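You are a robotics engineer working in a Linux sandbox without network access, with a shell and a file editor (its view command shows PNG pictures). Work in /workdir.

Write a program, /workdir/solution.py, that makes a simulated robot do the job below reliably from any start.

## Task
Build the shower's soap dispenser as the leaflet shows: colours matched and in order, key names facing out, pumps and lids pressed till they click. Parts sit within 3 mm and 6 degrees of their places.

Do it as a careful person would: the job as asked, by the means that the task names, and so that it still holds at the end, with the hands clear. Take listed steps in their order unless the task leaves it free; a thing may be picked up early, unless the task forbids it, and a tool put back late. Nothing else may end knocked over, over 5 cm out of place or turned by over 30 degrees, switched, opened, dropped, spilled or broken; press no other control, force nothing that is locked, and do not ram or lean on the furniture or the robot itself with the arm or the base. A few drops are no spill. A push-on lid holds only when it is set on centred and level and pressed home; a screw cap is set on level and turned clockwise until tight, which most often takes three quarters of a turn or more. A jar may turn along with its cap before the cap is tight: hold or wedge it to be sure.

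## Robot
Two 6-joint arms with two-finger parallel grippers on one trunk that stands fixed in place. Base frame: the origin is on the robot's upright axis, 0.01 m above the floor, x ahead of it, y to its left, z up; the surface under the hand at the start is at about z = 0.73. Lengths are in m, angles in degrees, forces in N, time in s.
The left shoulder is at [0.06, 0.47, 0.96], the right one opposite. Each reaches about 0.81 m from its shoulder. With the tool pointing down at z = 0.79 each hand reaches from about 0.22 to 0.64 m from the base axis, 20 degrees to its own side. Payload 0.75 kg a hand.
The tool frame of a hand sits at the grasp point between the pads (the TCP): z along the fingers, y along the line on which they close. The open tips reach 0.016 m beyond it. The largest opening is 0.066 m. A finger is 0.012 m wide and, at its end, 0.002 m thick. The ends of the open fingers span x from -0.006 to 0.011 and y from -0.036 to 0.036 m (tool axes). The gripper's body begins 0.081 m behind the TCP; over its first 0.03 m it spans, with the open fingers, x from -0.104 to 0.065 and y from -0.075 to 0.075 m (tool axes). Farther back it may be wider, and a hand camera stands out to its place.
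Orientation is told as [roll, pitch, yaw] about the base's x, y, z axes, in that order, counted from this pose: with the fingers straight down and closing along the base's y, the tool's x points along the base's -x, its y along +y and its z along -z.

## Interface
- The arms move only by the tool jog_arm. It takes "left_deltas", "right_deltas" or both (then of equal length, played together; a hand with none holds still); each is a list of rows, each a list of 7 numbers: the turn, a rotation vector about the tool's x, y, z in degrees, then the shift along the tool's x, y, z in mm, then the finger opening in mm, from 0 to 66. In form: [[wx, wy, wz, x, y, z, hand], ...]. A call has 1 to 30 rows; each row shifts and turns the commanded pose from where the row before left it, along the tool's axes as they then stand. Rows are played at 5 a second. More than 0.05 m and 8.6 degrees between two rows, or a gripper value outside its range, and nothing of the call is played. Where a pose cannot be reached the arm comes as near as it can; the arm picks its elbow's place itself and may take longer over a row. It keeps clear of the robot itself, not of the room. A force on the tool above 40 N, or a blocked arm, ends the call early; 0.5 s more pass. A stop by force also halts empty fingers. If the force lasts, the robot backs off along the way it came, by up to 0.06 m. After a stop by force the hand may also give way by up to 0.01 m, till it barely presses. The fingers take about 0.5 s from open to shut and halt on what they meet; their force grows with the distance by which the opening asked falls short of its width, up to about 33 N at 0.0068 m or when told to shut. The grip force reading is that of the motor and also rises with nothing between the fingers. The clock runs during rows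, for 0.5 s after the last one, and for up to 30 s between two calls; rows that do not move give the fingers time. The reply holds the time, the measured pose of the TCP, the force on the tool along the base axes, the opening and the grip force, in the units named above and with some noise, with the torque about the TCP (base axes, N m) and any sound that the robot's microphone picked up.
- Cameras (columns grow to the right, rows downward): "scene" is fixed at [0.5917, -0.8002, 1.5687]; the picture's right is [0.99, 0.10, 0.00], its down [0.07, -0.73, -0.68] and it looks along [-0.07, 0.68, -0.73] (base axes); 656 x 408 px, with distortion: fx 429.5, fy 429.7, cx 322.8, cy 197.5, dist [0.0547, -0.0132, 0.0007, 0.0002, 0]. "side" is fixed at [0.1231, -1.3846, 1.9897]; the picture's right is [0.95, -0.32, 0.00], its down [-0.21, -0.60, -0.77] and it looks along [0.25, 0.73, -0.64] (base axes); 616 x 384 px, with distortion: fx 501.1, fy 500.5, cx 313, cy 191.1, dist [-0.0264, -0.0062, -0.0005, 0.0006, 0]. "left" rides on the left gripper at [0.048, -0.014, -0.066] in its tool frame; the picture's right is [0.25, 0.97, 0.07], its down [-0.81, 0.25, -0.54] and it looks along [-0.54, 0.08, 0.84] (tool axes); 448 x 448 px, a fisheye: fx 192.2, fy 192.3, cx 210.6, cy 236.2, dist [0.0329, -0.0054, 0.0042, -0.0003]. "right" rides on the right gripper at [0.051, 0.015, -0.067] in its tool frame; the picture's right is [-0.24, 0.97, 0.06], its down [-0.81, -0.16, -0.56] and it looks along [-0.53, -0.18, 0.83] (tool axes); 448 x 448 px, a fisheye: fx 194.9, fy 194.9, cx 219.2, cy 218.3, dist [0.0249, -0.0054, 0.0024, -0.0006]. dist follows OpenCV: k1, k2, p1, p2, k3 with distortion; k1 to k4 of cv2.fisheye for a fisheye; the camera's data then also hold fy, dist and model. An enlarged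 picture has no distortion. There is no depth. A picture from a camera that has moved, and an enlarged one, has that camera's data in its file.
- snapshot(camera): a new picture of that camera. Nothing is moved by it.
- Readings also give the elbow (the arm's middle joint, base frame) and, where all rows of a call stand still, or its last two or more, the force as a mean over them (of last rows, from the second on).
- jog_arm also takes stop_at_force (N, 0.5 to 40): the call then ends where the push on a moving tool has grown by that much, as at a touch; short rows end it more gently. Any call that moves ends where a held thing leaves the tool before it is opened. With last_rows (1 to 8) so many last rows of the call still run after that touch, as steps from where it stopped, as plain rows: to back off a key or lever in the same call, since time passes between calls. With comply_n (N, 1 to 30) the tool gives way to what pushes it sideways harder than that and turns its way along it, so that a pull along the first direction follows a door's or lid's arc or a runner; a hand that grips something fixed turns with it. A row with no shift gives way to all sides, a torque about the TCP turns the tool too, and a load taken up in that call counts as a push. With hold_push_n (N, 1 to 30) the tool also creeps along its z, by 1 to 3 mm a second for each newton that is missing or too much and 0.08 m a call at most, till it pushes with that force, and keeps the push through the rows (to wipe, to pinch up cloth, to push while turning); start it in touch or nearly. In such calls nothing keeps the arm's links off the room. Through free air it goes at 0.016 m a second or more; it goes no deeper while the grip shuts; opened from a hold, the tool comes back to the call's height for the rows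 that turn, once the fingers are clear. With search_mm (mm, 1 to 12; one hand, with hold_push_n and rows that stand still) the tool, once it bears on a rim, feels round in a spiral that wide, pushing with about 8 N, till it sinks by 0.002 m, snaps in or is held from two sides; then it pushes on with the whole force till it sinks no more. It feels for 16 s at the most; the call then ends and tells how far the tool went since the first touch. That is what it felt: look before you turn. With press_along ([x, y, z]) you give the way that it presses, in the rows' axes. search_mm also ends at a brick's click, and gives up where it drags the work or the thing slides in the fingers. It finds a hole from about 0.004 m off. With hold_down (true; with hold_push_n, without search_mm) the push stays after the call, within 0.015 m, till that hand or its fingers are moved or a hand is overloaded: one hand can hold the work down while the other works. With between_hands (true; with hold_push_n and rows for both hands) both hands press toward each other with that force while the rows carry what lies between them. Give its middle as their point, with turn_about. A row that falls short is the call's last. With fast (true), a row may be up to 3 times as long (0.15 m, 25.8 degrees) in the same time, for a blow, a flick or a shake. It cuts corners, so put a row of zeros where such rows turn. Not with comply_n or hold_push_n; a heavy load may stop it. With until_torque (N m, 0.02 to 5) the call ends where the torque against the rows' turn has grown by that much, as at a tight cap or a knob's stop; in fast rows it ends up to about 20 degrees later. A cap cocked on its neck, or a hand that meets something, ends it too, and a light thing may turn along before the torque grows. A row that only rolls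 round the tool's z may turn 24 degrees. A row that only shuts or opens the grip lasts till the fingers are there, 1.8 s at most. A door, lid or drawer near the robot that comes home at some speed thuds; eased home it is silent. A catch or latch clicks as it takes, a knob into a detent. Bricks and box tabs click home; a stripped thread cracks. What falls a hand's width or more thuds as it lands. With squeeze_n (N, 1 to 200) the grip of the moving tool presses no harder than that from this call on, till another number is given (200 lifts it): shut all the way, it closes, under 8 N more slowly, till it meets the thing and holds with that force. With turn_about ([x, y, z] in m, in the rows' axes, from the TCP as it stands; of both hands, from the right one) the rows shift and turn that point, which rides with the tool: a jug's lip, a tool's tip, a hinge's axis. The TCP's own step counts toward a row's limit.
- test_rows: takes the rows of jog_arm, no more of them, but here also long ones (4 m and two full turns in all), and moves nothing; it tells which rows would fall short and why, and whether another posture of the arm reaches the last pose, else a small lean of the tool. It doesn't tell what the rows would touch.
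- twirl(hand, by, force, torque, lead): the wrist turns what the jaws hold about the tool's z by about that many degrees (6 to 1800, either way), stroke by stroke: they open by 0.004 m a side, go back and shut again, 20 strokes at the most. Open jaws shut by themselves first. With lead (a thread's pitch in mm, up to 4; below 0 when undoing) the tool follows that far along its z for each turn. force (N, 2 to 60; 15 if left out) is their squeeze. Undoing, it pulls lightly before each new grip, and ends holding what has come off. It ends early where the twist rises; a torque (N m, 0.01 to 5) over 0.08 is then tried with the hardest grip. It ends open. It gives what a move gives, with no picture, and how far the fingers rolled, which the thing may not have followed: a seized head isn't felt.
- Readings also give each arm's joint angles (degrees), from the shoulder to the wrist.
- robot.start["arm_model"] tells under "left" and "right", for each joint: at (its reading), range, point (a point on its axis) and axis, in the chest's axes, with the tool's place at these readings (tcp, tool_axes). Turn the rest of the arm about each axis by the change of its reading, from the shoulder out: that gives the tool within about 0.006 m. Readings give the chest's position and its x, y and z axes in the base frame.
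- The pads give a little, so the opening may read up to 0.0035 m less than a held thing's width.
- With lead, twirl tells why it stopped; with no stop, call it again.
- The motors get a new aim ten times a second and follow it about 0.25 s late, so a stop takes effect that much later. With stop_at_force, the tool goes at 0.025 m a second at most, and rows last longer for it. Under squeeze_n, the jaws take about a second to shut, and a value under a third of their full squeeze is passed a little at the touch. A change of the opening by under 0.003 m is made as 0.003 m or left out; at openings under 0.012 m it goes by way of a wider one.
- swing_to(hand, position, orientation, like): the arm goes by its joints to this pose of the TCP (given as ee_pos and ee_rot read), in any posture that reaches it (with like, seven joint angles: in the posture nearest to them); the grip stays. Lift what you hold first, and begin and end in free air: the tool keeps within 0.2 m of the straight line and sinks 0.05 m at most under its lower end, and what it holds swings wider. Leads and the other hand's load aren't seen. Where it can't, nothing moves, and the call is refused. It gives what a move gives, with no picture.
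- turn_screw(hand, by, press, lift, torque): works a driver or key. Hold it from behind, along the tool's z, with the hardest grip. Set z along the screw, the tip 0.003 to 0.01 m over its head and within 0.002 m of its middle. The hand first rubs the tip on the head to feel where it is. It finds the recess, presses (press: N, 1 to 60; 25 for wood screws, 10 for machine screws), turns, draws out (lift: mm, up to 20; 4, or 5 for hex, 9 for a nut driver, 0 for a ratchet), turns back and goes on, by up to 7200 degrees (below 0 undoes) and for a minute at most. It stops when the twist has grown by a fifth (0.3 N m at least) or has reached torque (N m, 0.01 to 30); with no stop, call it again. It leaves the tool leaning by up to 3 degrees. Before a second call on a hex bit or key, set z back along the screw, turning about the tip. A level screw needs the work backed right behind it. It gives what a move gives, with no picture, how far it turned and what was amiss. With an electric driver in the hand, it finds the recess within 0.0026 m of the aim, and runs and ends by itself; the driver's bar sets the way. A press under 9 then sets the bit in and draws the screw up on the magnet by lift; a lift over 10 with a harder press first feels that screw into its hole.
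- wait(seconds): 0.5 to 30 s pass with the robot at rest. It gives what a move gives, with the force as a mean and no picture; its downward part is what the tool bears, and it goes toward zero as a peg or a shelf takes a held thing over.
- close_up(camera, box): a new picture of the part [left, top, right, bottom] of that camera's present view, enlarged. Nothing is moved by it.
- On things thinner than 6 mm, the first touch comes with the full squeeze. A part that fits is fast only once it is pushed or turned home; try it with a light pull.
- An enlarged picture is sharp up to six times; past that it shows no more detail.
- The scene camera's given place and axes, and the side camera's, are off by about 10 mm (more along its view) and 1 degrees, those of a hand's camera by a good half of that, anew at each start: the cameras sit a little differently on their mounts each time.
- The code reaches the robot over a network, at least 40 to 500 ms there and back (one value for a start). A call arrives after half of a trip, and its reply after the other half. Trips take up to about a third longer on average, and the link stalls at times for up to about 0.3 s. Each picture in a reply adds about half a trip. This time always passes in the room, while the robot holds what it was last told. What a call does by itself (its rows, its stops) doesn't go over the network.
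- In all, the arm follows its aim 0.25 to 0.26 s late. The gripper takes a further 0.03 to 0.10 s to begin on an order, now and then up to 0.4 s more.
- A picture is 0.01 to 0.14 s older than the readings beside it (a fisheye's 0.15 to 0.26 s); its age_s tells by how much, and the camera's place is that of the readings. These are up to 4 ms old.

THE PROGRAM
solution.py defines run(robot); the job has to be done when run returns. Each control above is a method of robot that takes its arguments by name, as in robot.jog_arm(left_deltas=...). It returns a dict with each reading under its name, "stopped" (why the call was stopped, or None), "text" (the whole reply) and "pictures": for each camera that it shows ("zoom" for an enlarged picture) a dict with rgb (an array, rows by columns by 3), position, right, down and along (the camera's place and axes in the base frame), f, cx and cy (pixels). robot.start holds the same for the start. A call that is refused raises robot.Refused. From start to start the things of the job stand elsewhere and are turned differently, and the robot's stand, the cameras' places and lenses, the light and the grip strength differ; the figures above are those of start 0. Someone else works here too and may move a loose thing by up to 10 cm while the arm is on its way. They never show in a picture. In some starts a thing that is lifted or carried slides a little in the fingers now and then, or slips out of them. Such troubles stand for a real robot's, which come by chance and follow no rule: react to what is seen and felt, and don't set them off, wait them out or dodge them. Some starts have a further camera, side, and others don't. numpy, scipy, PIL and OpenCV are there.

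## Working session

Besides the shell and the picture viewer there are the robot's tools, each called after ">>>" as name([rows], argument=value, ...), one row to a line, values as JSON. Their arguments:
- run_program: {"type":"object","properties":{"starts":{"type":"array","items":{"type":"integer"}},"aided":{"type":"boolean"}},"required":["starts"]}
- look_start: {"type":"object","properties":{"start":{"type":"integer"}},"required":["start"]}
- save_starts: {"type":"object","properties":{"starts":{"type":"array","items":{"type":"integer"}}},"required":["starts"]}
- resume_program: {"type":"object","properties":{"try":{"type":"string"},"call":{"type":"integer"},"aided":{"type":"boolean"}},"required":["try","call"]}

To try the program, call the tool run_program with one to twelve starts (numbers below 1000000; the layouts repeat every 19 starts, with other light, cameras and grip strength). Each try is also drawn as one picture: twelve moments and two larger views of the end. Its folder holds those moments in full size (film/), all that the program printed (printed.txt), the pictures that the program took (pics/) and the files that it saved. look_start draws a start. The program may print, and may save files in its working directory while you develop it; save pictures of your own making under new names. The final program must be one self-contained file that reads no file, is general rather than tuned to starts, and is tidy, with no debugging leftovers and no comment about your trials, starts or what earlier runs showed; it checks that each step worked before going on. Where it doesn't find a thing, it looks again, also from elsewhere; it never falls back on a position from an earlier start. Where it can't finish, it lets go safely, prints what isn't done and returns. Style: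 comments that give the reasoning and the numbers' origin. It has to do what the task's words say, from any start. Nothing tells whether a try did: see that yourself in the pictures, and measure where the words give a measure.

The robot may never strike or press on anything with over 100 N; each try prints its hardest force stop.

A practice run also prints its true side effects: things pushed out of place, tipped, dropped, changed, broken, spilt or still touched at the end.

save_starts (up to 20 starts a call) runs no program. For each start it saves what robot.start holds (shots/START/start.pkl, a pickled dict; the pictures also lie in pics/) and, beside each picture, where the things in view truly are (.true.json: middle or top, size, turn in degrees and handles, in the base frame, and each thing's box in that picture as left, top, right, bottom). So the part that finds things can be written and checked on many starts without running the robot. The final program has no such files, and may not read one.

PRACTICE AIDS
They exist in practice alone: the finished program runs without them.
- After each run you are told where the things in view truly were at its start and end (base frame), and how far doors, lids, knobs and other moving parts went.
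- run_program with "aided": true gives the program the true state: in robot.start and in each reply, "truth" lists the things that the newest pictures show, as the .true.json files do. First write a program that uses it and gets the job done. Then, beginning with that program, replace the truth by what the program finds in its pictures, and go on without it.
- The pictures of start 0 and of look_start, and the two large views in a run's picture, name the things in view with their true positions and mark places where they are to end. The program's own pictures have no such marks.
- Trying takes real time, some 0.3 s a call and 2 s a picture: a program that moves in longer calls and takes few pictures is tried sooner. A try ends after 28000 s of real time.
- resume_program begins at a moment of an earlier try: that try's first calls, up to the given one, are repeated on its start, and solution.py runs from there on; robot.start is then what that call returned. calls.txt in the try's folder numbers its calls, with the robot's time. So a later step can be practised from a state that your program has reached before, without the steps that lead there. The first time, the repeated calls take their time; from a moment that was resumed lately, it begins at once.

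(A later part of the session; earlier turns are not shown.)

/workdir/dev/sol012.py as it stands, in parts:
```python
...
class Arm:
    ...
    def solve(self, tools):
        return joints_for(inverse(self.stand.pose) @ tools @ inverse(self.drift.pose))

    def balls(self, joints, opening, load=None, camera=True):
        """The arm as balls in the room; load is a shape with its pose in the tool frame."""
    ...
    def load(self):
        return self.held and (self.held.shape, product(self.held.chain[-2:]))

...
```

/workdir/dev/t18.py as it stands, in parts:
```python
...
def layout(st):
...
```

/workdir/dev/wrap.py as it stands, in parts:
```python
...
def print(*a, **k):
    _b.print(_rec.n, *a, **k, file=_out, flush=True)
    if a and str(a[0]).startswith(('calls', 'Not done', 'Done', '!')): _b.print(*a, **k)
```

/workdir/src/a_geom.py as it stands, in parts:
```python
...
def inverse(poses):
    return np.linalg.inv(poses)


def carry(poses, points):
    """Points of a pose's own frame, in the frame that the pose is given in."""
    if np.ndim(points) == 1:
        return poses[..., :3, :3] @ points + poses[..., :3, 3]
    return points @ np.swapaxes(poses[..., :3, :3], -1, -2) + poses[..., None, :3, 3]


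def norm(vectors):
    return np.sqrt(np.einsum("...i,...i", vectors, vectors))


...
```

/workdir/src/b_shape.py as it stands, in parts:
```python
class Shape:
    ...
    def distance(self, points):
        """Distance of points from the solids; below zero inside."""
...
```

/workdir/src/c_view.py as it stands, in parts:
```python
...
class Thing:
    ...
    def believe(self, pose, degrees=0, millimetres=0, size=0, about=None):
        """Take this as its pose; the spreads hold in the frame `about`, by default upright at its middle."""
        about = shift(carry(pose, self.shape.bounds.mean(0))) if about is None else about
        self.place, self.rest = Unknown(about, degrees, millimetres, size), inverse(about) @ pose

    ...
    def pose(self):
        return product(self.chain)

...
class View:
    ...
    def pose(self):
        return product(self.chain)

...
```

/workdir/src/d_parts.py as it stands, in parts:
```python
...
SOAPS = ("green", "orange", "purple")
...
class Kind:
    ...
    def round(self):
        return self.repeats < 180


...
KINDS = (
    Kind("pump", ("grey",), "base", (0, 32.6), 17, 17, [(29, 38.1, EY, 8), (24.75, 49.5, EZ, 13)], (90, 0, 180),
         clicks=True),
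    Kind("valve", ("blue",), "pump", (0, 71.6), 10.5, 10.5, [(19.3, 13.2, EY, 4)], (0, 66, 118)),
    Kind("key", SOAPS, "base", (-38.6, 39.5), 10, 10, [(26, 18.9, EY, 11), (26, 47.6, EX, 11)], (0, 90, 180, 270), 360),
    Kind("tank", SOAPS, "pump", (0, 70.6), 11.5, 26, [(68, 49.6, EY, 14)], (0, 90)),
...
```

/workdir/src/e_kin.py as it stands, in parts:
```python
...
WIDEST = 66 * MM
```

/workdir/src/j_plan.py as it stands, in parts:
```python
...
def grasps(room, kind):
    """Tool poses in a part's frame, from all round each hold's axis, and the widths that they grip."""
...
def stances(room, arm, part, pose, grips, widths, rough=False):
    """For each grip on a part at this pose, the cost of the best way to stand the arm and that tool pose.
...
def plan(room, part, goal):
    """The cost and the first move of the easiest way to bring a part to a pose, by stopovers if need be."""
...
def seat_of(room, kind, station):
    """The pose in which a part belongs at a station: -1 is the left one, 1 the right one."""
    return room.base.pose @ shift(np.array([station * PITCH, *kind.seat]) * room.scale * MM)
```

```bash
cd /workdir && cat > dev/t19.py <<'E'
from t18 import *
import t18
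t18.print=lambda *a:0
def diag(room,p,pose):
    grips,widths=grasps(room,p.kind); o=''
    d=min(norm((pose[:3,3]-a.shoulder[:3,3])[:2]) for a in room.arms.values()); o+='d%.3f '%d
    for arm in room.arms.values():
        c,t=stances(room,arm,p,pose,grips,widths,True); e=stances(room,arm,p,pose,grips,widths)[0]
        ok=np.isfinite(c)
        if ok.any():
            o+=f'{arm.side[0]} ik{np.flatnonzero(ok).tolist()[:12]} ok{np.flatnonzero(np.isfinite(e)).tolist()[:12]} '.replace(', ',',')
            if not np.isfinite(e).any():
                i=c.argmin(); b=arm.balls(arm.solve(t[i]),min(widths[i]+SPARE,WIDEST))
                o+=str({n:round(g) for n,g in [('table',(b[:,2]-b[:,3]-room.table).min()*1000)]+[(str(x) if isinstance(x,Part) else 'base' if x is room.base else 'leaf' if x is room.leaflet else 'plat',(x.shape.distance(carry(inverse(x.pose),b[:,:3]))-b[:,3]).min()*1000) for x in room.things if x is not p] if g<1})
    return o
for st in map(int,sys.argv[1:]):
    room=layout(st)
    for k in KINDS:
        for i,p in enumerate([p for p in room.parts if p.kind is k]):
            s=seat_of(room,k,0 if k.name=='bar' else SOAPS.index(p.colour)-1 if p.colour in SOAPS else i-1)
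            c,m=plan(room,p,s)
            if not m: print(st,p,'| pick',diag(room,p,p.pose),'| seat',diag(room,p,s))
            p.believe(s)
E
python3 dev/t19.py 0 2 4 8 9 14 15 16 17 18 | cut -c1-260; python3 - <<'E'
import pickle
s=pickle.load(open('/workdir/shots/0/start.pkl','rb')); print(s['arm_model']['right']['range'])
E
```

```text
0 grey pump | pick d0.677  | seat d0.631 l ik[2,3,4,5,6,7,8,28,29,30,31,32] ok[2,3,4,5,6,29,30,31,32,33,34] r ik[2,3,4,5,6,7,8,28,29,30,31,32] ok[2,3,4,5,6,29,30,31,32,33] 
0 blue valve | pick d0.537 l ik[0,1,2,3,4,5,6,7,8,28,29,30] ok[] {'base': -33, 'blue valve': -2, 'grey pump': -8} | seat d0.631 l ik[2,3,4,5,6,7,8,9,27,28,29,30] ok[2,3,4,5,6,7,27,28,29,30,31,32] r ik[3,4,5,6,7,8,9,27,28,29,30,31] ok[3,4,5,6,7,27,28,29,30,31,3
0 green key | pick d0.717  | seat d0.547 l ik[0,1,27,28,29,30,31,32,33,34,35,36] ok[73,74,75,76,77,78,136,137,138,139,140,141] r ik[76,77,78,79,137,138,139,140] ok[76,77,78,137,138,139,140] 
0 grey strainer | pick d0.728 r ik[5,6,29,30,31] ok[] {'base': -10, 'blue valve': -2, 'purple tank': -15} | seat d0.567 l ik[1,2,3,4,5,6,7,8,9,10,26,27] ok[1,2,3,4,5,6,7,29,30,31,32,33] r ik[4,5,6,7,8,9,10,26,27,28,29,30] ok[4,5,6,7,29,30,31,32] 
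0 grey bar | pick d0.545 l ik[4,5,6,7,29,30,31,32,40,41,42,43] ok[] {'base': -12, 'blue valve': -5, 'orange key': -14, 'orange tank': -18, 'purple key': -10, 'purple tank': -6, 'grey pump': -7}r ik[0,1,2,3,4,5,6,7,29,30,31,32] ok[] {'base': -9, 'purple key': -
2 grey bar | pick d0.553 l ik[0,1,2,3,4,5,6,7,8,28,29,30] ok[] {'orange tank': 1, 'purple tank': -2}r ik[0,1,2,3,4,5,6,7,8,28,29,30] ok[] {'purple tank': -6} | seat d0.564 l ik[1,2,3,4,5,6,7,8,9,10,11,25] ok[1,2,3,4,5,31,32,33,34,35,37,38] r ik[4,5,6,7,8,9,10,
4 purple key | pick d0.656 r ik[101,102,104,105,106,111,112,114,115,116] ok[] {'base': -10} | seat d0.598 l ik[28,29,30,31,32,33,34,35,37,38,39,40] ok[73,74,75,76,77,136,137,138,139,140,141,142] r ik[2,3,4,5,6,7,8,64,65,66,67,68] ok[75,76,77,137,138,139,140,14
4 purple tank | pick d0.699 l ik[4,5,6,7,8,27,28,29,30,31,32] ok[] {'orange tank': -9} | seat d0.626 l ik[2,3,4,5,6,7,8,9,10,26,27,28] ok[2,3,33,34] r ik[3,4,5,6,7,8,9,10,26,27,28,29] ok[3,4,5,6,7,8,9,26,27,28,29,30] 
8 grey pump | pick d0.750  | seat d0.638 l ik[2,3,4,5,6,7,8,28,29,30,31,32] ok[3,4,5,6,29,30,31,32,33] r ik[4,5,6,7,8,28,29,30,31,32] ok[4,5,6,29,30,31,32] 
8 green tank | pick d0.762  | seat d0.638 l ik[2,3,4,5,6,7,8,9,10,26,27,28] ok[2,4,5,6,7,8,9,10,26,27,28,29] r ik[4,5,6,7,8,9,10,26,27,28,29,30] ok[4,5,6,7,8,9,10,27,28,29,30,31] 
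8 grey bar | pick d0.445 l ik[0,1,2,3,4,5,6,7,8,29,30,31] ok[0,1,2,3,4,31,32,33,34,35,36,37]  | seat d0.647 l ik[6,7,8,9,10,26,27,28,29,42,43,44] ok[] {'base': -8}r ik[4,5,6,7,8,9,10,11,25,26,27,28] ok[4,30,31,32,40,66,67,68] 
9 grey pump | pick d0.679 l ik[13,14,15,16,20,21,22,23] ok[] {'base': -19} | seat d0.607 l ik[1,2,3,4,5,6,7,8,28,29,30,31] ok[2,3,4,5,6,29,30,31,32,33,34] r ik[4,5,6,7,8,28,29,30,31,32] ok[4,5,6,29,30,31,32] 
14 grey pump | pick d0.686 l ik[1,2,3,4,5,6,7,29,30,31,32,33] ok[] {'base': -19} | seat d0.461 l ik[0,1,2,3,4,5,6,7,8,28,29,30] ok[2,3,4,5,6,29,30,31,32,33,34] 
15 green lid | pick d0.698 l ik[4,5,6,7,28,29,30,31,32] ok[] {'orange tank': -1, 'grey strainer': -15, 'purple tank': -12} | seat d0.471 l ik[0,1,2,3,4,5,6,7,8,9,10,26] ok[0,1,2,3,4,5,6,7,8,9,10,26] 
16 grey pump | pick d0.653 l ik[3,4,5,6,7,8,28,29,30,31,32,33] ok[4,5,6,7,8,28,29,30,31,36,37]  | seat d0.656 r ik[2,3,4,5,6,7,8,28,29,30,31,32] ok[2,3,4,5,6,29,30,31,32,33,34] 
16 green key | pick d0.651 l ik[30,32,33,34,39,40,42,43,44] ok[32,33,34]  | seat d0.626 r ik[2,3,4,5,6,7,8,64,65,66,67,68] ok[74,75,76,77,78,136,137,138,139,140,141,142] 
16 orange key | pick d0.592 l ik[0,1,2,3,4,5,6,7,8,36,64,65] ok[103,104]  | seat d0.578 r ik[0,1,2,3,4,5,6,7,8,36,63,64] ok[72,73,74,75,76,77,108,136,137,138,139,140] 
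16 purple key | pick d0.640 l ik[3,4,5,6,7,65,66,67,68,69,74,75] ok[3,4,5,66,67,68,69,74,75,76,77,138]  | seat d0.538 r ik[0,1,2,3,4,5,6,7,8,33,34,35] ok[73,74,75,76,77,78,136,137,138,139,140,141] 
16 green tank | pick d0.742 l ik[6,7,29,30] ok[6,29,30]  | seat d0.656 r ik[3,4,5,6,7,8,9,10,26,27,28,29] ok[3,4,5,6,7,8,9,10,27,28,29,30] 
16 orange tank | pick d0.467 l ik[0,1,2,3,4,5,6,7,8,9,27,28] ok[0,1,2,3,4,5,6,27,28,29,30,31]  | seat d0.611 r ik[2,3,4,5,6,7,8,9,10,26,27,28] ok[2,3,4,5,6,7,8,9,10,27,28,29] 
16 purple tank | pick d0.730 l ik[5,6,7,8,28,29,30,31] ok[6,28,29,30]  | seat d0.574 r ik[0,1,2,3,4,5,6,7,8,9,10,26] ok[0,1,2,3,4,5,6,7,8,9,10,26] 
16 grey strainer | pick d0.440 l ik[0,1,2,3,4,5,6,7,8,28,29,30] ok[] {} | seat d0.611 r ik[2,3,4,5,6,7,8,9,10,26,27,28] ok[2,3,4,5,6,7,29,30,31,32,33,34] 
17 grey pump | pick d0.411 l ik[1,3,4,5,6,7,8,9,10,11,12,13] ok[4,5,6,7,8,9,10,11,12,13,22,23]  | seat d0.635 r ik[2,3,4,5,6,7,8,28,29,30,31,32] ok[2,3,4,5,6,29,30,31,32,33,34] 
17 grey pump | pick d0.616 l ik[1,2,3,4,5,6,7,8,9,27,28,29] ok[] {} | seat d0.625 r ik[1,2,3,4,5,6,7,8,28,29,30,31] ok[1,2,3,4,5,6,29,30,31,32,33,34] 
17 blue valve | pick d0.462 l ik[0,1,2,3,4,5,6,7,8,28,29,30] ok[] {} | seat d0.623 r ik[2,3,4,5,6,7,8,9,27,28,29,30] ok[2,3,4,5,6,7,27,28,29,30,31,32] 
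17 green key | pick d0.535 l ik[0,1,2,3,4,5,6,7,8,35,36,37] ok[] {} | seat d0.598 r ik[2,3,4,5,67,68,69,70,73,74,75,76] ok[73,74,75,76,77,78,136,137,138,139,140,141] 
17 green tank | pick d0.400 l ik[0,1,2,3,4,5,6,7,8,27,28,29] ok[] {} | seat d0.635 r ik[2,3,4,5,6,7,8,9,10,26,27,28] ok[2,3,4,5,6,7,8,9,26,27,28,29] 
17 orange tank | pick d0.255 l ik[0,1,2,3,4,5,6,7,8,27,28,29] ok[] {} | seat d0.625 r ik[2,3,4,5,6,7,8,9,10,26,27,28] ok[2,3,4,5,6,7,8,9,26,27,28,29] 
17 purple tank | pick d0.563 l ik[0,1,2,3,4,5,6,7,8,27,28,29] ok[3,4,5,6,28,29,30,31,32]  | seat d0.623 r ik[2,3,4,5,6,7,8,9,10,26,27,28] ok[4,5,6,8,9,27,28,29,30,31,32,33] 
17 grey strainer | pick d0.618 l ik[1,2,3,4,5,6,7,8,28,29,30,31] ok[] {} | seat d0.635 r ik[2,3,4,5,6,7,8,9,10,26,27,28] ok[2,3,4,5,6,7,29,30,31,32,33] 
17 grey strainer | pick d0.544 l ik[0,1,2,3,4,5,6,7,8,28,29,30] ok[] {} | seat d0.623 r ik[2,3,4,5,6,7,8,9,10,26,27,28] ok[2,3,4,5,6,7,29,30,31,32,33,34] 
17 grey bar | pick d0.486 l ik[0,1,2,3,4,5,6,7,29,30,31,32] ok[] {}r ik[0,1,2,3,4,5,6,7,28,29,30,31] ok[0,1,2,3,4,31,32,33,34,35,36,37]  | seat d0.625 
18 grey pump | pick d0.730 l ik[4,32] ok[] {'base': -15, 'purple key': -4} | seat d0.525 l ik[0,1,2,3,4,5,6,7,8,28,29,30] ok[0,1,2,3,4,5,6,29,30,31,32,33] 
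18 purple key | pick d0.643 l ik[32,33,34] ok[] {'base': -16, 'purple tank': -11, 'grey pump': -4} | seat d0.534 l ik[0,1,2,27,28,29,30,31,32,33,34,35] ok[73,74,75,76,77,78,136,137,138,139,140,141] r ik[4,5,6,7,8,64,65,66,67,68] ok[] {'base': -20, 'blue valve'
[[-175.0, 175.0], [-104.0, 70.0], [0.0, 0.0], [2.0, 178.0], [-175.0, 175.0], [-105.0, 126.0], [-175.0, 175.0]]
```

```bash
cd /workdir && ls -la . src dev runs | head -120 && wc -l src/*.py
```

```text
.:
total 104
drwxr-xr-x  9 agent agent  4096 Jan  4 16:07 .
drwxr-xr-x 22 root  root   4096 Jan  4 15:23 ..
drwxr-xr-x  2 agent agent  4096 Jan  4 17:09 dev
drwxr-xr-x  2 agent agent  4096 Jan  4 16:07 old
drwxr-xr-x  2 agent agent  4096 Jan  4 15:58 pics
drwxr-xr-x 27 agent agent  4096 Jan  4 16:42 runs
drwxr-xr-x 30 agent agent  4096 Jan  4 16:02 shots
-rw-r--r--  1 agent agent 67784 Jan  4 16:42 solution.py
drwxr-xr-x  2 agent agent  4096 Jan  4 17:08 src
drwxr-xr-x  3 agent agent  4096 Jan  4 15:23 start0

dev:
total 1588
drwxr-xr-x 2 agent agent    4096 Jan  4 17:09 .
drwxr-xr-x 9 agent agent    4096 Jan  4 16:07 ..
-rw-r--r-- 1 agent agent    7945 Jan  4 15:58 c10.txt
-rw-r--r-- 1 agent agent    7653 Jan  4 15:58 c4.txt
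-rw-r--r-- 1 agent agent   69518 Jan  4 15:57 cal0.pkl
-rw-r--r-- 1 agent agent   69518 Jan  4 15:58 cal10.pkl
-rw-r--r-- 1 agent agent   69518 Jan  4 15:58 cal4.pkl
-rw-r--r-- 1 agent agent 1199872 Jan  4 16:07 carve.npy
-rw-r--r-- 1 agent agent    5834 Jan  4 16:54 dims.py
-rw-r--r-- 1 agent agent    2484 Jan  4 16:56 dims2.py
-rw-r--r-- 1 agent agent     383 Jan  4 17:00 ed.py
-rw-r--r-- 1 agent agent    3659 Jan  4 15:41 lib0.py
-rwxr-xr-x 1 agent agent     234 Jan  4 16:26 mk.sh
-rw-r--r-- 1 agent agent    3712 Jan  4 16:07 models0.py
-rw-r--r-- 1 agent agent    2932 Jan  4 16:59 replay.py
-rw-r--r-- 1 agent agent   52136 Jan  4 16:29 sol012.py
-rw-r--r-- 1 agent agent     894 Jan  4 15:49 t1.py
-rw-r--r-- 1 agent agent     368 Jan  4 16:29 t10.py
-rw-r--r-- 1 agent agent     859 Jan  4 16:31 t11.py
-rw-r--r-- 1 agent agent     904 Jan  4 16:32 t12.py
-rw-r--r-- 1 agent agent    1370 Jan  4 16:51 t13.py
-rw-r--r-- 1 agent agent     804 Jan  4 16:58 t14.py
-rw-r--r-- 1 agent agent    1568 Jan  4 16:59 t15.py
-rw-r--r-- 1 agent agent     963 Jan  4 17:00 t16.py
-rw-r--r-- 1 agent agent    1424 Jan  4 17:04 t17.py
-rw-r--r-- 1 agent agent    2345 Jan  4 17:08 t18.py
-rw-r--r-- 1 agent agent    1381 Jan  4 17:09 t19.py
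-rw-r--r-- 1 agent agent    3764 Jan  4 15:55 t2.py
-rw-r--r-- 1 agent agent    2361 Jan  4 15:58 t3.py
-rw-r--r-- 1 agent agent    1372 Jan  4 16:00 t4.py
-rw-r--r-- 1 agent agent    2274 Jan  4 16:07 t5.py
-rw-r--r-- 1 agent agent    1121 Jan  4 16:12 t6.py
-rw-r--r-- 1 agent agent     242 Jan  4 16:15 t7.py
-rw-r--r-- 1 agent agent    1581 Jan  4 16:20 t8.py
-rw-r--r-- 1 agent agent     650 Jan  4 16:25 t9.py
-rw-r--r-- 1 agent agent    1745 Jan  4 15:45 util.py
-rw-r--r-- 1 agent agent     118 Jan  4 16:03 v1.py
-rw-r--r-- 1 agent agent     220 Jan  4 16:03 v2.py
-rw-r--r-- 1 agent agent     469 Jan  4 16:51 v3.py
-rw-r--r-- 1 agent agent    2476 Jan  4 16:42 wrap.py
-rw-r--r-- 1 agent agent    2406 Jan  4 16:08 x1.py
-rw-r--r-- 1 agent agent     781 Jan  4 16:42 x2.py

runs:
total 108
drwxr-xr-x 27 agent agent 4096 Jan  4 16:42 .
drwxr-xr-x  9 agent agent 4096 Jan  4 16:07 ..
drwxr-xr-x  4 agent agent 4096 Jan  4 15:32 002_start0
drwxr-xr-x  4 agent agent 4096 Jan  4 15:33 003_start0
drwxr-xr-x  4 agent agent 4096 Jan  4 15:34 004_start0
drwxr-xr-x  3 agent agent 4096 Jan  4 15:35 005_start10
drwxr-xr-x  4 agent agent 4096 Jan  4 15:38 006_start0
drwxr-xr-x  4 agent agent 4096 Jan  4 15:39 007_start0
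drwxr-xr-x  4 agent agent 4096 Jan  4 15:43 008_start0
drwxr-xr-x  4 agent agent 4096 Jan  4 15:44 008_start10
drwxr-xr-x  4 agent agent 4096 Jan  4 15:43 008_start4
drwxr-xr-x  4 agent agent 4096 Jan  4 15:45 009_start0
drwxr-xr-x  4 agent agent 4096 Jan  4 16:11 011_start0
drwxr-xr-x  4 agent agent 4096 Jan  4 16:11 011_start4
drwxr-xr-x  4 agent agent 4096 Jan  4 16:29 012_start0
drwxr-xr-x  4 agent agent 4096 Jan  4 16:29 012_start10
drwxr-xr-x  4 agent agent 4096 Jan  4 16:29 012_start11
drwxr-xr-x  4 agent agent 4096 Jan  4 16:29 012_start8
drwxr-xr-x  4 agent agent 4096 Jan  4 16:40 013_start0
drwxr-xr-x  4 agent agent 4096 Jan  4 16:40 013_start10
drwxr-xr-x  4 agent agent 4096 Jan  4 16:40 013_start11
drwxr-xr-x  4 agent agent 4096 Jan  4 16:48 014_start0
drwxr-xr-x  4 agent agent 4096 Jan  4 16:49 014_start10
drwxr-xr-x  4 agent agent 4096 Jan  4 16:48 014_start11
drwxr-xr-x  4 agent agent 4096 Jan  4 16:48 014_start16
drwxr-xr-x  4 agent agent 4096 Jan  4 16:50 014_start3
drwxr-xr-x  4 agent agent 4096 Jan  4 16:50 014_start8

src:
total 100
drwxr-xr-x 2 agent agent  4096 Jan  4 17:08 .
drwxr-xr-x 9 agent agent  4096 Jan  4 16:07 ..
-rw-r--r-- 1 agent agent  2422 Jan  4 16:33 a_geom.py
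-rw-r--r-- 1 agent agent  7843 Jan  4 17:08 b_shape.py
-rw-r--r-- 1 agent agent 13915 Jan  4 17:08 c_view.py
-rw-r--r-- 1 agent agent  5562 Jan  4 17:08 d_parts.py
-rw-r--r-- 1 agent agent  3335 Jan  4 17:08 e_kin.py
-rw-r--r-- 1 agent agent  8437 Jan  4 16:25 f_arm.py
-rw-r--r-- 1 agent agent  8894 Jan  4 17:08 g_room.py
-rw-r--r-- 1 agent agent  4679 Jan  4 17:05 h_calib.py
-rw-r--r-- 1 agent agent 11582 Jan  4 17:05 i_find.py
-rw-r--r-- 1 agent agent  5349 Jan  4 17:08 j_plan.py
   85 src/a_geom.py
  150 src/b_shape.py
  271 src/c_view.py
  108 src/d_parts.py
   64 src/e_kin.py
  168 src/f_arm.py
  162 src/g_room.py
   85 src/h_calib.py
  205 src/i_find.py
  102 src/j_plan.py
 1400 total
```

```bash
cd /workdir && cat src/a_geom.py src/b_shape.py src/c_view.py
```

```text
import dataclasses
import functools
import itertools

import cv2
import numpy as np
from scipy.sparse.csgraph import dijkstra
from scipy.spatial import KDTree
from scipy.spatial.distance import cdist
from scipy.spatial.transform import Rotation

MM = 0.001
DEG = np.pi / 180
EX, EY, EZ = np.eye(3)


class Trouble(Exception):
    """A step did not work; the text tells what was seen or felt."""


# ---------------------------------------------------------------- geometry
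# A pose is a 4 x 4 matrix. Most of these functions also take stacks of poses.

def turn(vector):
    """Rotation matrix of a rotation vector (radians)."""
    return cv2.Rodrigues(np.array(vector, float))[0]


def turn_vector(matrix):
    return Rotation.from_matrix(matrix[..., :3, :3]).as_rotvec()


def frame(rotation=np.eye(3), place=(0, 0, 0)):
    pose = np.eye(4)
    pose[:3, :3], pose[:3, 3] = rotation, place
    return pose


def shift(places):
    poses = np.tile(np.eye(4), np.shape(places)[:-1] + (1, 1))
    poses[..., :3, 3] = places
    return poses


def rise(heights):
    return shift(np.multiply.outer(heights, EZ))


def spin(axis, angles):
    x, y, z = axis
    cross = np.array([[0, -z, y, 0], [z, 0, -x, 0], [-y, x, 0, 0], [0, 0, 0, 0]])
    angles = np.asarray(angles)[..., None, None]
    return np.eye(4) + np.sin(angles) * cross + (1 - np.cos(angles)) * (cross @ cross)


def inverse(poses):
    return np.linalg.inv(poses)


def carry(poses, points):
    """Points of a pose's own frame, in the frame that the pose is given in."""
    if np.ndim(points) == 1:
        return poses[..., :3, :3] @ points + poses[..., :3, 3]
    return points @ np.swapaxes(poses[..., :3, :3], -1, -2) + poses[..., None, :3, 3]


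def norm(vectors):
    return np.sqrt(np.einsum("...i,...i", vectors, vectors))


def unit(vectors):
    return vectors / (norm(vectors)[..., None] + 1e-12)


def difference(start, end):
    """Turn and shift that lead from one pose to another, in the axes of the first."""
    step = inverse(start) @ end
    return np.concatenate([turn_vector(step), step[..., :3, 3]], axis=-1)


def lattice(reach, step, first=EX, second=EY):
    """Offsets on a square grid in a plane, up to reach from its middle."""
    steps = np.arange(-int(reach / step), int(reach / step) + 1) * step
    offsets = (steps[:, None, None] * first + steps[:, None] * second).reshape(-1, 3)
    return offsets[norm(offsets) <= reach]


class Shape:
    """A rigid thing as edges (to find it in pictures) and solids (to hide and to hit); built in mm."""

    def __init__(self, spacing=3):
        self.spacing = spacing
        self.points, self.tangents = np.zeros((0, 3)), np.zeros((0, 3))
        self.flanks = np.zeros((0, 5))      # x, y, z, radius, slope: outline points of turned parts
        self.fillets = np.zeros((0, 10))    # point, two face normals, radius: rounded box edges
        self.cones = np.zeros((0, 6))       # x, y, lower radius and z, upper radius and z
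        self.boxes = np.zeros((0, 2, 3))    # lower and upper corner

    def steps(self, length):
        count = max(1, int(round(length / self.spacing)))
        return ((np.arange(count) + 0.5) / count)[:, None]

    def add_edge(self, points, tangents):
        self.points = np.vstack([self.points, points * MM])
        self.tangents = np.vstack([self.tangents, np.broadcast_to(tangents, points.shape)])

    def line(self, *corners):
        corners = np.array(corners, float)
        for a, b in zip(corners, corners[1:]):
            self.add_edge(a + self.steps(norm(b - a)) * (b - a), unit(b - a))
        return self

    def rings(self, *rings, x=0, y=0):
        for radius, z in rings:
            angle = 2 * np.pi * self.steps(max(2 * np.pi * radius, 16 * self.spacing))
            outward = np.cos(angle) * EX + np.sin(angle) * EY
            self.add_edge(radius * outward + (x, y, z), np.cross(EZ, outward))
        return self

    def cone(self, low, high, x=0, y=0, outline=True):
        (r0, z0), (r1, z1) = low, high
        self.cones = np.vstack([self.cones, np.array([x, y, r0, z0, r1, z1]) * MM])
        if outline:
            flank = np.array([x, y, z0, r0, 0]) + self.steps(1.5 * (z1 - z0)) * [0, 0, z1 - z0, r1 - r0, 0]
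            self.flanks = np.vstack([self.flanks, flank * MM + [0, 0, 0, 0, (r1 - r0) / (z1 - z0)]])
        return self

    def box(self, low, high, fillet=None):
        corners = np.array([low, high], float)
        inset = 0.3 * (fillet or 0) * np.array([[1], [-1]])     # keeps the solid inside its rounded edges
        self.boxes = np.vstack([self.boxes, (corners + inset)[None] * MM])
        if fillet is not None:
            middle, half = corners.mean(0), (corners[1] - corners[0]) / 2 - fillet
            for axis, p, q in itertools.product(range(3), (-1, 1), (-1, 1)):
                along, a, b = np.roll(np.eye(3), -axis, 0) * [[1], [p], [q]]
                points = middle + half * (a + b + (2 * self.steps(2 * half[axis]) - 1) * along)
                rest = np.tile(np.r_[a, b, fillet * MM], (len(points), 1))
                self.fillets = np.vstack([self.fillets, np.hstack([points * MM, rest])])
        return self

    def scaled(self, factor):
        shape = Shape()
        shape.points, shape.cones, shape.boxes = self.points * factor, self.cones * factor, self.boxes * factor
        shape.tangents, shape.flanks = self.tangents, self.flanks * ([factor] * 4 + [1])
        shape.fillets = self.fillets * ([factor] * 3 + [1] * 6 + [factor])
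        return shape

    def bounds(self):
        """Lower and upper corner of the box round all solids."""
        x, y, r0, z0, r1, z1 = self.cones.T
        r = np.maximum(r0, r1)
        corners = np.vstack([self.boxes.reshape(-1, 3), np.c_[x - r, y - r, z0], np.c_[x + r, y + r, z1]])
        return np.array([corners.min(0), corners.max(0)])

    def rim(self):
        """Points on all its edges."""
        centre, a, b, radius = np.split(self.fillets, [3, 6, 9], axis=1)
        return np.vstack([self.points, centre + radius * a, centre + radius * b])

    def edges(self, eye):
        """Points on the edges and outlines, their directions, and which of them show from eye."""
        centre, radius, slope = self.flanks[:, :3], self.flanks[:, 3:4], self.flanks[:, 4:]
        to_eye = eye - centre
        cosine = (radius + slope * to_eye[:, 2:]) / (norm(to_eye[:, :2])[:, None] + 1e-9)
        points, tangents, shown = [self.points], [self.tangents], [np.ones(len(self.points), bool)]
        for side in (-1, 1):
            angle = np.arctan2(to_eye[:, 1:2], to_eye[:, :1]) + side * np.arccos(np.clip(cosine, -1, 1))
            outward = np.cos(angle) * EX + np.sin(angle) * EY
            points.append(centre + radius * outward)
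            tangents.append(unit(EZ + slope * outward))
            shown.append(abs(cosine[:, 0]) < 0.95)
        centre, a, b, radius = np.split(self.fillets, [3, 6, 9], axis=1)
        facing_a, facing_b = (((eye - centre) * n).sum(1, keepdims=True) for n in (a, b))
        points.append(centre + radius * unit(a * abs(facing_b) + b * abs(facing_a)))
        tangents.append(np.cross(a, b))
        shown.append((facing_a * facing_b)[:, 0] < 0)
        points = np.vstack(points)
        return points, np.vstack(tangents), np.concatenate(shown) & ~self.hides(eye, points, -0.3 * MM)

    def hides(self, eye, points, grow):
        """Whether a solid, grown on all sides, lies between eye and each point."""
        ray = (points - eye)[:, None] + 1e-12
        hidden = np.zeros(len(points), bool)
        if len(self.boxes):
            a, b = (self.boxes[:, 0] - grow - eye) / ray, (self.boxes[:, 1] + grow - eye) / ray
            hidden |= (np.minimum(a, b).max(2).clip(0) < np.maximum(a, b).min(2).clip(None, 1)).any(1)
        if len(self.cones):
            x, y, r0, z0, r1, z1 = self.cones.T
            dx, dy, dz = np.moveaxis(ray, 2, 0)
            a, b = (z0 - grow - eye[2]) / dz, (z1 + grow - eye[2]) / dz
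            near, far = np.minimum(a, b).clip(0), np.maximum(a, b).clip(None, 1)
            slope = (r1 - r0) / (z1 - z0)
            x, y, r, dr = eye[0] - x, eye[1] - y, r0 + grow + slope * (eye[2] - z0), slope * dz
            deepest = (-(x * dx + y * dy - r * dr) / (dx * dx + dy * dy - dr * dr + 1e-15)).clip(near, far)
            for t in (near, far, deepest):
                hidden |= ((near < far) & (np.hypot(x + t * dx, y + t * dy) < r + t * dr)).any(1)
        return hidden

    def distance(self, points):
        """Distance of points from the solids; below zero inside."""
        points = points[..., None, :]
        nearest = np.full(points.shape[:-2], np.inf)
        if len(self.boxes):
            gap = np.maximum(self.boxes[:, 0] - points, points - self.boxes[:, 1])
            nearest = (norm(gap.clip(0)) + gap.max(-1).clip(None, 0)).min(-1)
        if len(self.cones):
            x, y, r0, z0, r1, z1 = self.cones.T
            out = np.hypot(points[..., 0] - x, points[..., 1] - y) - np.maximum(r0, r1)
            over = np.maximum(z0 - points[..., 2], points[..., 2] - z1)
            gap = np.hypot(out.clip(0), over.clip(0)) + np.maximum(out, over).clip(None, 0)
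            nearest = np.minimum(nearest, gap.min(-1))
        return nearest


def fill(low, high, radius=np.inf):
    """Balls (x, y, z, radius) that fill a box; a quarter too large, so that they reach into its corners."""
    low, high = np.array([low, high], float)
    radius = min(radius, *(high - low) / 2)
    rows = [np.linspace(a + radius, b - radius, int(np.ceil((b - a - 2.1 * radius) / (1.6 * radius))) + 1)
            for a, b in zip(low, high)]
    return np.array(list(itertools.product(*rows, [1.25 * radius])))


def carry_balls(poses, balls):
    centres = carry(poses, balls[:, :3])
    return np.concatenate([centres, np.broadcast_to(balls[:, 3:], centres.shape[:-1] + (1,))], axis=-1)


def behind_balls(eye, points, balls):
    """For each point and ball: whether the ball lies between eye and the point."""
    centres = balls[:, :3] - eye
    along = unit(points - eye) @ centres.T
    return (norm(centres) ** 2 - along ** 2 < balls[:, 3] ** 2) & (along > 0) & (along < norm(points - eye)[:, None])


class Unknown:
    """A pose that is to be found: what was believed beforehand, how far off that may be, and its best value."""

    def __init__(self, pose, degrees, millimetres, size=0):
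        self.prior, self.pose, self.offset = pose, pose, np.zeros(7)
        self.allow(degrees, millimetres, size)

    def allow(self, degrees, millimetres, size=0):
        self.spread = np.r_[np.ones(3) * degrees * DEG, np.ones(3) * millimetres * MM, size]

    def move(self, step):
        self.offset = self.offset + step
        self.pose = self.prior @ frame(turn(self.offset[:3]) * (1 + self.offset[6]), self.offset[3:6])


def product(chain):
    """The pose at the end of a chain of poses and Unknowns."""
    return functools.reduce(np.matmul, [getattr(link, "pose", link) for link in chain], np.eye(4))


class Thing:
    """A shape at a place: in the room, or in the tool frame of the arm that holds it."""

    def __init__(self, shape, pose, degrees=0, millimetres=0):
        self.shape, self.holder = shape, None
        self.believe(pose, degrees, millimetres)

    def believe(self, pose, degrees=0, millimetres=0, size=0, about=None):
        """Take this as its pose; the spreads hold in the frame `about`, by default upright at its middle."""
        about = shift(carry(pose, self.shape.bounds.mean(0))) if about is None else about
        self.place, self.rest = Unknown(about, degrees, millimetres, size), inverse(about) @ pose

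    @property
    def chain(self):
        return (self.holder.chain if self.holder else []) + [self.place, self.rest]

    @property
    def pose(self):
        return product(self.chain)

    @property
    def middle(self):
        return carry(self.pose, self.shape.bounds.mean(0))

    @property
    def radius(self):
        return norm(np.ptp(self.shape.bounds, axis=0)) / 2

    def corners(self, margin=0.0):
        return carry(self.pose, np.array(list(itertools.product(*(self.shape.bounds + [[-margin], [margin]]).T))))

    def hull(self, margin):
        """Points that lie a margin round it."""
        return carry(self.pose, (self.shape.rim[::2, None] + margin * np.r_[np.eye(3), -np.eye(3)]).reshape(-1, 3))


# ---------------------------------------------------------------- pictures

class View:
    """One picture with its lens; chain leads from the room to the camera, and balls stand for the robot."""

    def __init__(self, picture, camera=None, chain=None, balls=np.zeros((0, 4))):
        self.rgb = np.ascontiguousarray(picture["rgb"])
        self.size = np.array(self.rgb.shape[1::-1])
        self.focal = np.array([picture["f"], picture.get("fy", picture["f"])], float)
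        self.centre = np.array([picture["cx"], picture["cy"]], float)
        self.fisheye = picture.get("model") == "fisheye"
        self.dist = np.r_[picture.get("dist", []), np.zeros(5)][:5]
        axes = np.column_stack([picture[name] for name in ("right", "down", "along")])
        self.chain = chain or [frame(turn(turn_vector(axes)), picture["position"])]
        self.camera, self.balls = camera, balls

    @property
    def pose(self):
        return product(self.chain)

    @property
    def eye(self):
        return self.pose[:3, 3]

    def project(self, points):
        """Pixels of points that are given in the camera's frame."""
        xy, z = points[..., :2], points[..., 2:]
        if self.fisheye:
            radius = norm(xy)[..., None] + 1e-12
            angle = np.arctan2(radius, z)
            xy = xy / radius * angle * np.polyval(np.r_[self.dist[3::-1], 1], angle.clip(0, 1.5) ** 2)
        else:
            k1, k2, p1, p2, k3 = self.dist
            xy = xy / z.clip(1e-6)
            r2 = (xy ** 2).sum(-1, keepdims=True).clip(0, 2)
            xy = xy * (np.polyval([k3, k2, k1, 1], r2) + 2 * xy.clip(-2, 2) @ [[p2], [p1]]) + r2 * [p2, p1]
        return xy * self.focal + self.centre

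    def pixels(self, points):
        return self.project(carry(inverse(self.pose), points))

    def inside(self, pixels, border=2):
        inside = ((pixels >= border) & (pixels <= self.size - 1 - border)).all(-1)
        # A fisheye's image circle ends 1.14 focal lengths from its centre.
        return inside & (norm((pixels - self.centre) / self.focal) < 1.1) if self.fisheye else inside

    def box_round(self, points):
        """The box whose enlargement just holds the points, at seven times at most; None if none is in view."""
        points = carry(inverse(self.pose), points[self.inside(self.pixels(points))])
        if not len(points):
            return None
        flat = points[:, :2] / points[:, 2:]
        low, high, whole = flat.min(0), flat.max(0), self.size / self.focal
        half = whole / 2 * max(*(high - low) / whole, 1 / 7)
        # The enlargement is the undistorted rectangle round the box's corners.
        corners = self.project(np.c_[(low + high) / 2 + half * [[-1, -1], [1, -1], [-1, 1], [1, 1]], np.ones(4)])
        low, high = np.sort(corners, axis=0)[1:3]
        low = low.clip(0, self.size - 24)
        return np.r_[low, high.clip(low + 24, self.size)].round().astype(int).tolist()

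    def shows(self, points, things=()):
        """Which points are in the picture and hidden neither by the robot nor by one of the things."""
        eye, shown = self.eye, self.inside(self.pixels(points))
        shown[shown] = ~behind_balls(eye, points[shown], self.balls).any(1)
        for thing in things:
            near = shown & behind_balls(eye, 2 * points - eye, np.r_[thing.middle, thing.radius][None])[:, 0]
            if near.any():
                local = inverse(thing.pose)
                shown[near] = ~thing.shape.hides(carry(local, eye), carry(local, points[near]), 0.7 * MM)
        return shown

    @functools.lru_cache(maxsize=30)
    def edge_maps(self, level):
        """How clearly an edge runs near each pixel of the picture halved `level` times, for eight directions."""
        image, stride = self.rgb.astype(np.float32), 2 ** min(level, 2)
        for _ in range(level - 2):
            image = cv2.pyrDown(image)
        gx, gy = (cv2.Scharr(cv2.GaussianBlur(image, (0, 0), 0.7), -1, *axis) / 32 for axis in ((1, 0), (0, 1)))
        normals = spin(EZ, np.arange(8) * np.pi / 8)[:, :2, 0].tolist()
        maps = np.dstack([edge_score(gx * nx + gy * ny, gx * ny - gy * nx) for nx, ny in normals])
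        maps = cv2.GaussianBlur(cv2.dilate(maps, np.ones((stride | 1,) * 2)), (0, 0), 0.2 + 0.35 * stride)
        return np.pad(np.uint8(255 * maps[stride:-stride:stride, stride:-stride:stride]), ((1, 1), (1, 1), (0, 0)))

    @functools.lru_cache(maxsize=8)
    def smooth(self):
        return cv2.GaussianBlur(self.rgb.astype(np.float32), (0, 0), 0.7)


def edge_score(across, along):
    """0..1 for an edge with these colour gradients; half at 4 grey levels a pixel, which is above the grain."""
    strength = np.sqrt(np.maximum((norm(across) ** 2 - 4 * norm(along) ** 2) / 3 - 1, 0))
    return strength / (strength + 4)


class Sighting:
    """A thing in a view: ties the poses in both chains to the edges that the picture shows."""

    def __init__(self, view, thing, others=()):
        self.view, self.shape, self.chain = view, thing.shape, thing.chain
        self.others = [other for other in others if other is not thing]
        self.outline()

    def in_camera(self):
        return inverse(self.view.pose) @ product(self.chain)

    def outline(self):
        """Choose the model's edge points that should show, with their pixels and normals."""
        pose = self.in_camera()
        eye = inverse(pose)[:3, 3]
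        points, tangents, facing = self.shape.edges(eye)
        points, tangents = points[facing], tangents[facing]
        pixels = self.view.project(carry(pose, points))
        step = self.view.project(carry(pose, points + tangents * MM)) - pixels
        per_mm = self.view.focal[0] * MM / norm(points - eye)
        shown = (norm(step) > 0.25 * per_mm) & self.view.shows(carry(product(self.chain), points), self.others)
        self.points, self.pixels, self.share = points[shown], pixels[shown], shown.sum() / max(len(shown), 1)
        self.normals = unit(step[shown]) @ [[0, 1], [-1, 0]]
        # An edge is found to 0.4 pixels, and the models are true to 0.2 mm.
        self.noise, self.detail = np.hypot(0.4, 0.2 * per_mm[shown]), (per_mm[shown] / 2).clip(0, 1)

    def flow(self):
        """How each point's pixel moves with the room's x, y and z."""
        points = carry(product(self.chain), self.points)[:, None] + 1e-5 * np.eye(4, 3)
        pixels = self.view.pixels(points.reshape(-1, 3)).reshape(-1, 4, 2)
        return (pixels[:, :3] - pixels[:, 3:]) / 1e-5

    def sweep(self, offsets, step):
        """How many of the points would lie on an edge, with the thing shifted by each offset (step apart)."""
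        if not len(self.points):
            return np.zeros(len(offsets))
        flow = self.flow()
        level = int(np.clip(np.log2(norm(flow).max(1).mean() * step) + 0.3, 0, 4))
        maps = self.view.edge_maps(level)
        pixels = np.round((self.pixels[:, None] + offsets @ flow) / 2 ** level).astype(int)
        directions = np.round(np.arctan2(*self.normals.T[::-1]) * 8 / np.pi).astype(int) % 8
        return maps[pixels[..., 1].clip(0, maps.shape[0] - 1), pixels[..., 0].clip(0, maps.shape[1] - 1),
                    directions[:, None]].sum(0) / 255

    def search(self, reach):
        """Collect the picture's edges along each point's normal."""
        self.outline()
        self.offsets, self.scores = np.zeros((2, len(self.points), 1))
        if len(self.points):
            steps = np.arange(-int(reach) - 2, int(reach) + 3)
            track = self.pixels[:, None] + steps[:, None] * self.normals[:, None]
            sideways = self.normals[:, None] @ [[0, 1], [-1, 0]]
            left, middle, right = (cv2.remap(self.view.smooth(), np.float32(track + side * sideways), None,
                                             cv2.INTER_CUBIC, borderMode=cv2.BORDER_REPLICATE) for side in (-1, 0, 1))
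            levels = (left + middle + right) / 3
            across = (levels[:, 2:] - levels[:, :-2]) / 2
            score, height = edge_score(across, cv2.blur(right - left, (3, 1))[:, 1:-1] / 2), norm(across)
            before, peak, after = height[:, :-2], height[:, 1:-1], height[:, 2:]
            self.scores = score[:, 1:-1] * (peak > before) * (peak >= after)
            self.offsets = steps[2:-2] + ((after - before) / (2 * (2 * peak - before - after).clip(1e-6))).clip(-1, 1)

    def misfit(self, slack):
        """Each point's distance in pixels from its likeliest edge, and that match's weight."""
        moved = self.view.project(carry(self.in_camera(), self.points)) - self.pixels
        errors = (moved * self.normals).sum(1)[:, None] - self.offsets
        weights = self.scores * np.exp(-0.5 * (errors / np.maximum(slack, 2 * self.noise)[:, None]) ** 2)
        best = np.arange(len(errors)), weights.argmax(1)
        return errors[best], weights[best]

    def slopes(self, free):
        """How each point's error changes with each free pose: with its turn, shift and size, per spread."""
        points, pull = carry(product(self.chain), self.points), (self.flow() * self.normals[:, None]).sum(2)
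        slopes = {}
        for sign, chain in ((1, self.chain), (-1, self.view.chain)):
            for i, link in enumerate(chain):
                if isinstance(link, Unknown) and link in free:
                    pose = product(chain[:i]) @ link.prior @ shift(link.offset[3:6])
                    lever, local = carry(inverse(pose), points), sign * pull @ pose[:3, :3]
                    slope = np.c_[np.cross(lever, local), local, (lever * local).sum(1)] * link.spread
                    slopes[link] = slopes.get(link, 0) + slope
        return slopes


def fit(sightings, free, slacks=(5, 2.5, 0)):
    """Move the free poses till the models' edges lie on the pictures'; slacks are the pixels of play in each round."""
    slots = {unknown: np.arange(7 * i, 7 * i + 7) for i, unknown in enumerate(dict.fromkeys(free))}
    for slack in slacks if slots else ():
        for sighting in sightings:
            sighting.search(2.5 * slack + 4)
        for _ in range(4):
            matrix = np.eye(7 * len(slots))
            vector = np.concatenate([unknown.offset / (unknown.spread + 1e-12) for unknown in slots])
            for sighting in sightings:
                slopes = len(sighting.points) and sighting.slopes(slots)
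                if slopes:
                    errors, weights = sighting.misfit(slack)
                    # Neighbouring points err alike, so six of them count as one.
                    weights = weights / sighting.noise ** 2 / 6
                    slot, slope = np.concatenate([slots[u] for u in slopes]), np.hstack(list(slopes.values()))
                    matrix[np.ix_(slot, slot)] += slope.T * weights @ slope
                    vector[slot] += slope.T @ (weights * errors)
            step = -np.linalg.solve(matrix, vector)
            for unknown, slot in slots.items():
                unknown.move(step[slot] * unknown.spread)


def quality(sightings):
    """Share of the expected edge points that lie on an edge. Coarse views count less; few points prove little."""
    return sum((s.misfit(0)[1] > 0.2) @ s.detail for s in sightings) / (sum(s.detail.sum() for s in sightings) + 10)


def sweep(views, shape, poses, offsets, step, others=()):
    """For each of the poses, its best shifted copy with a score; the best first."""
    found = []
    for pose in poses:
        sightings = [Sighting(view, Thing(shape, pose), others) for view in views]
        scores = sum(s.sweep(offsets, step) for s in sightings) / (sum(len(s.points) for s in sightings) + 20)
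        found.append((scores.max(), shift(offsets[scores.argmax()]) @ pose))
    return sorted(found, key=lambda entry: -entry[0])
```

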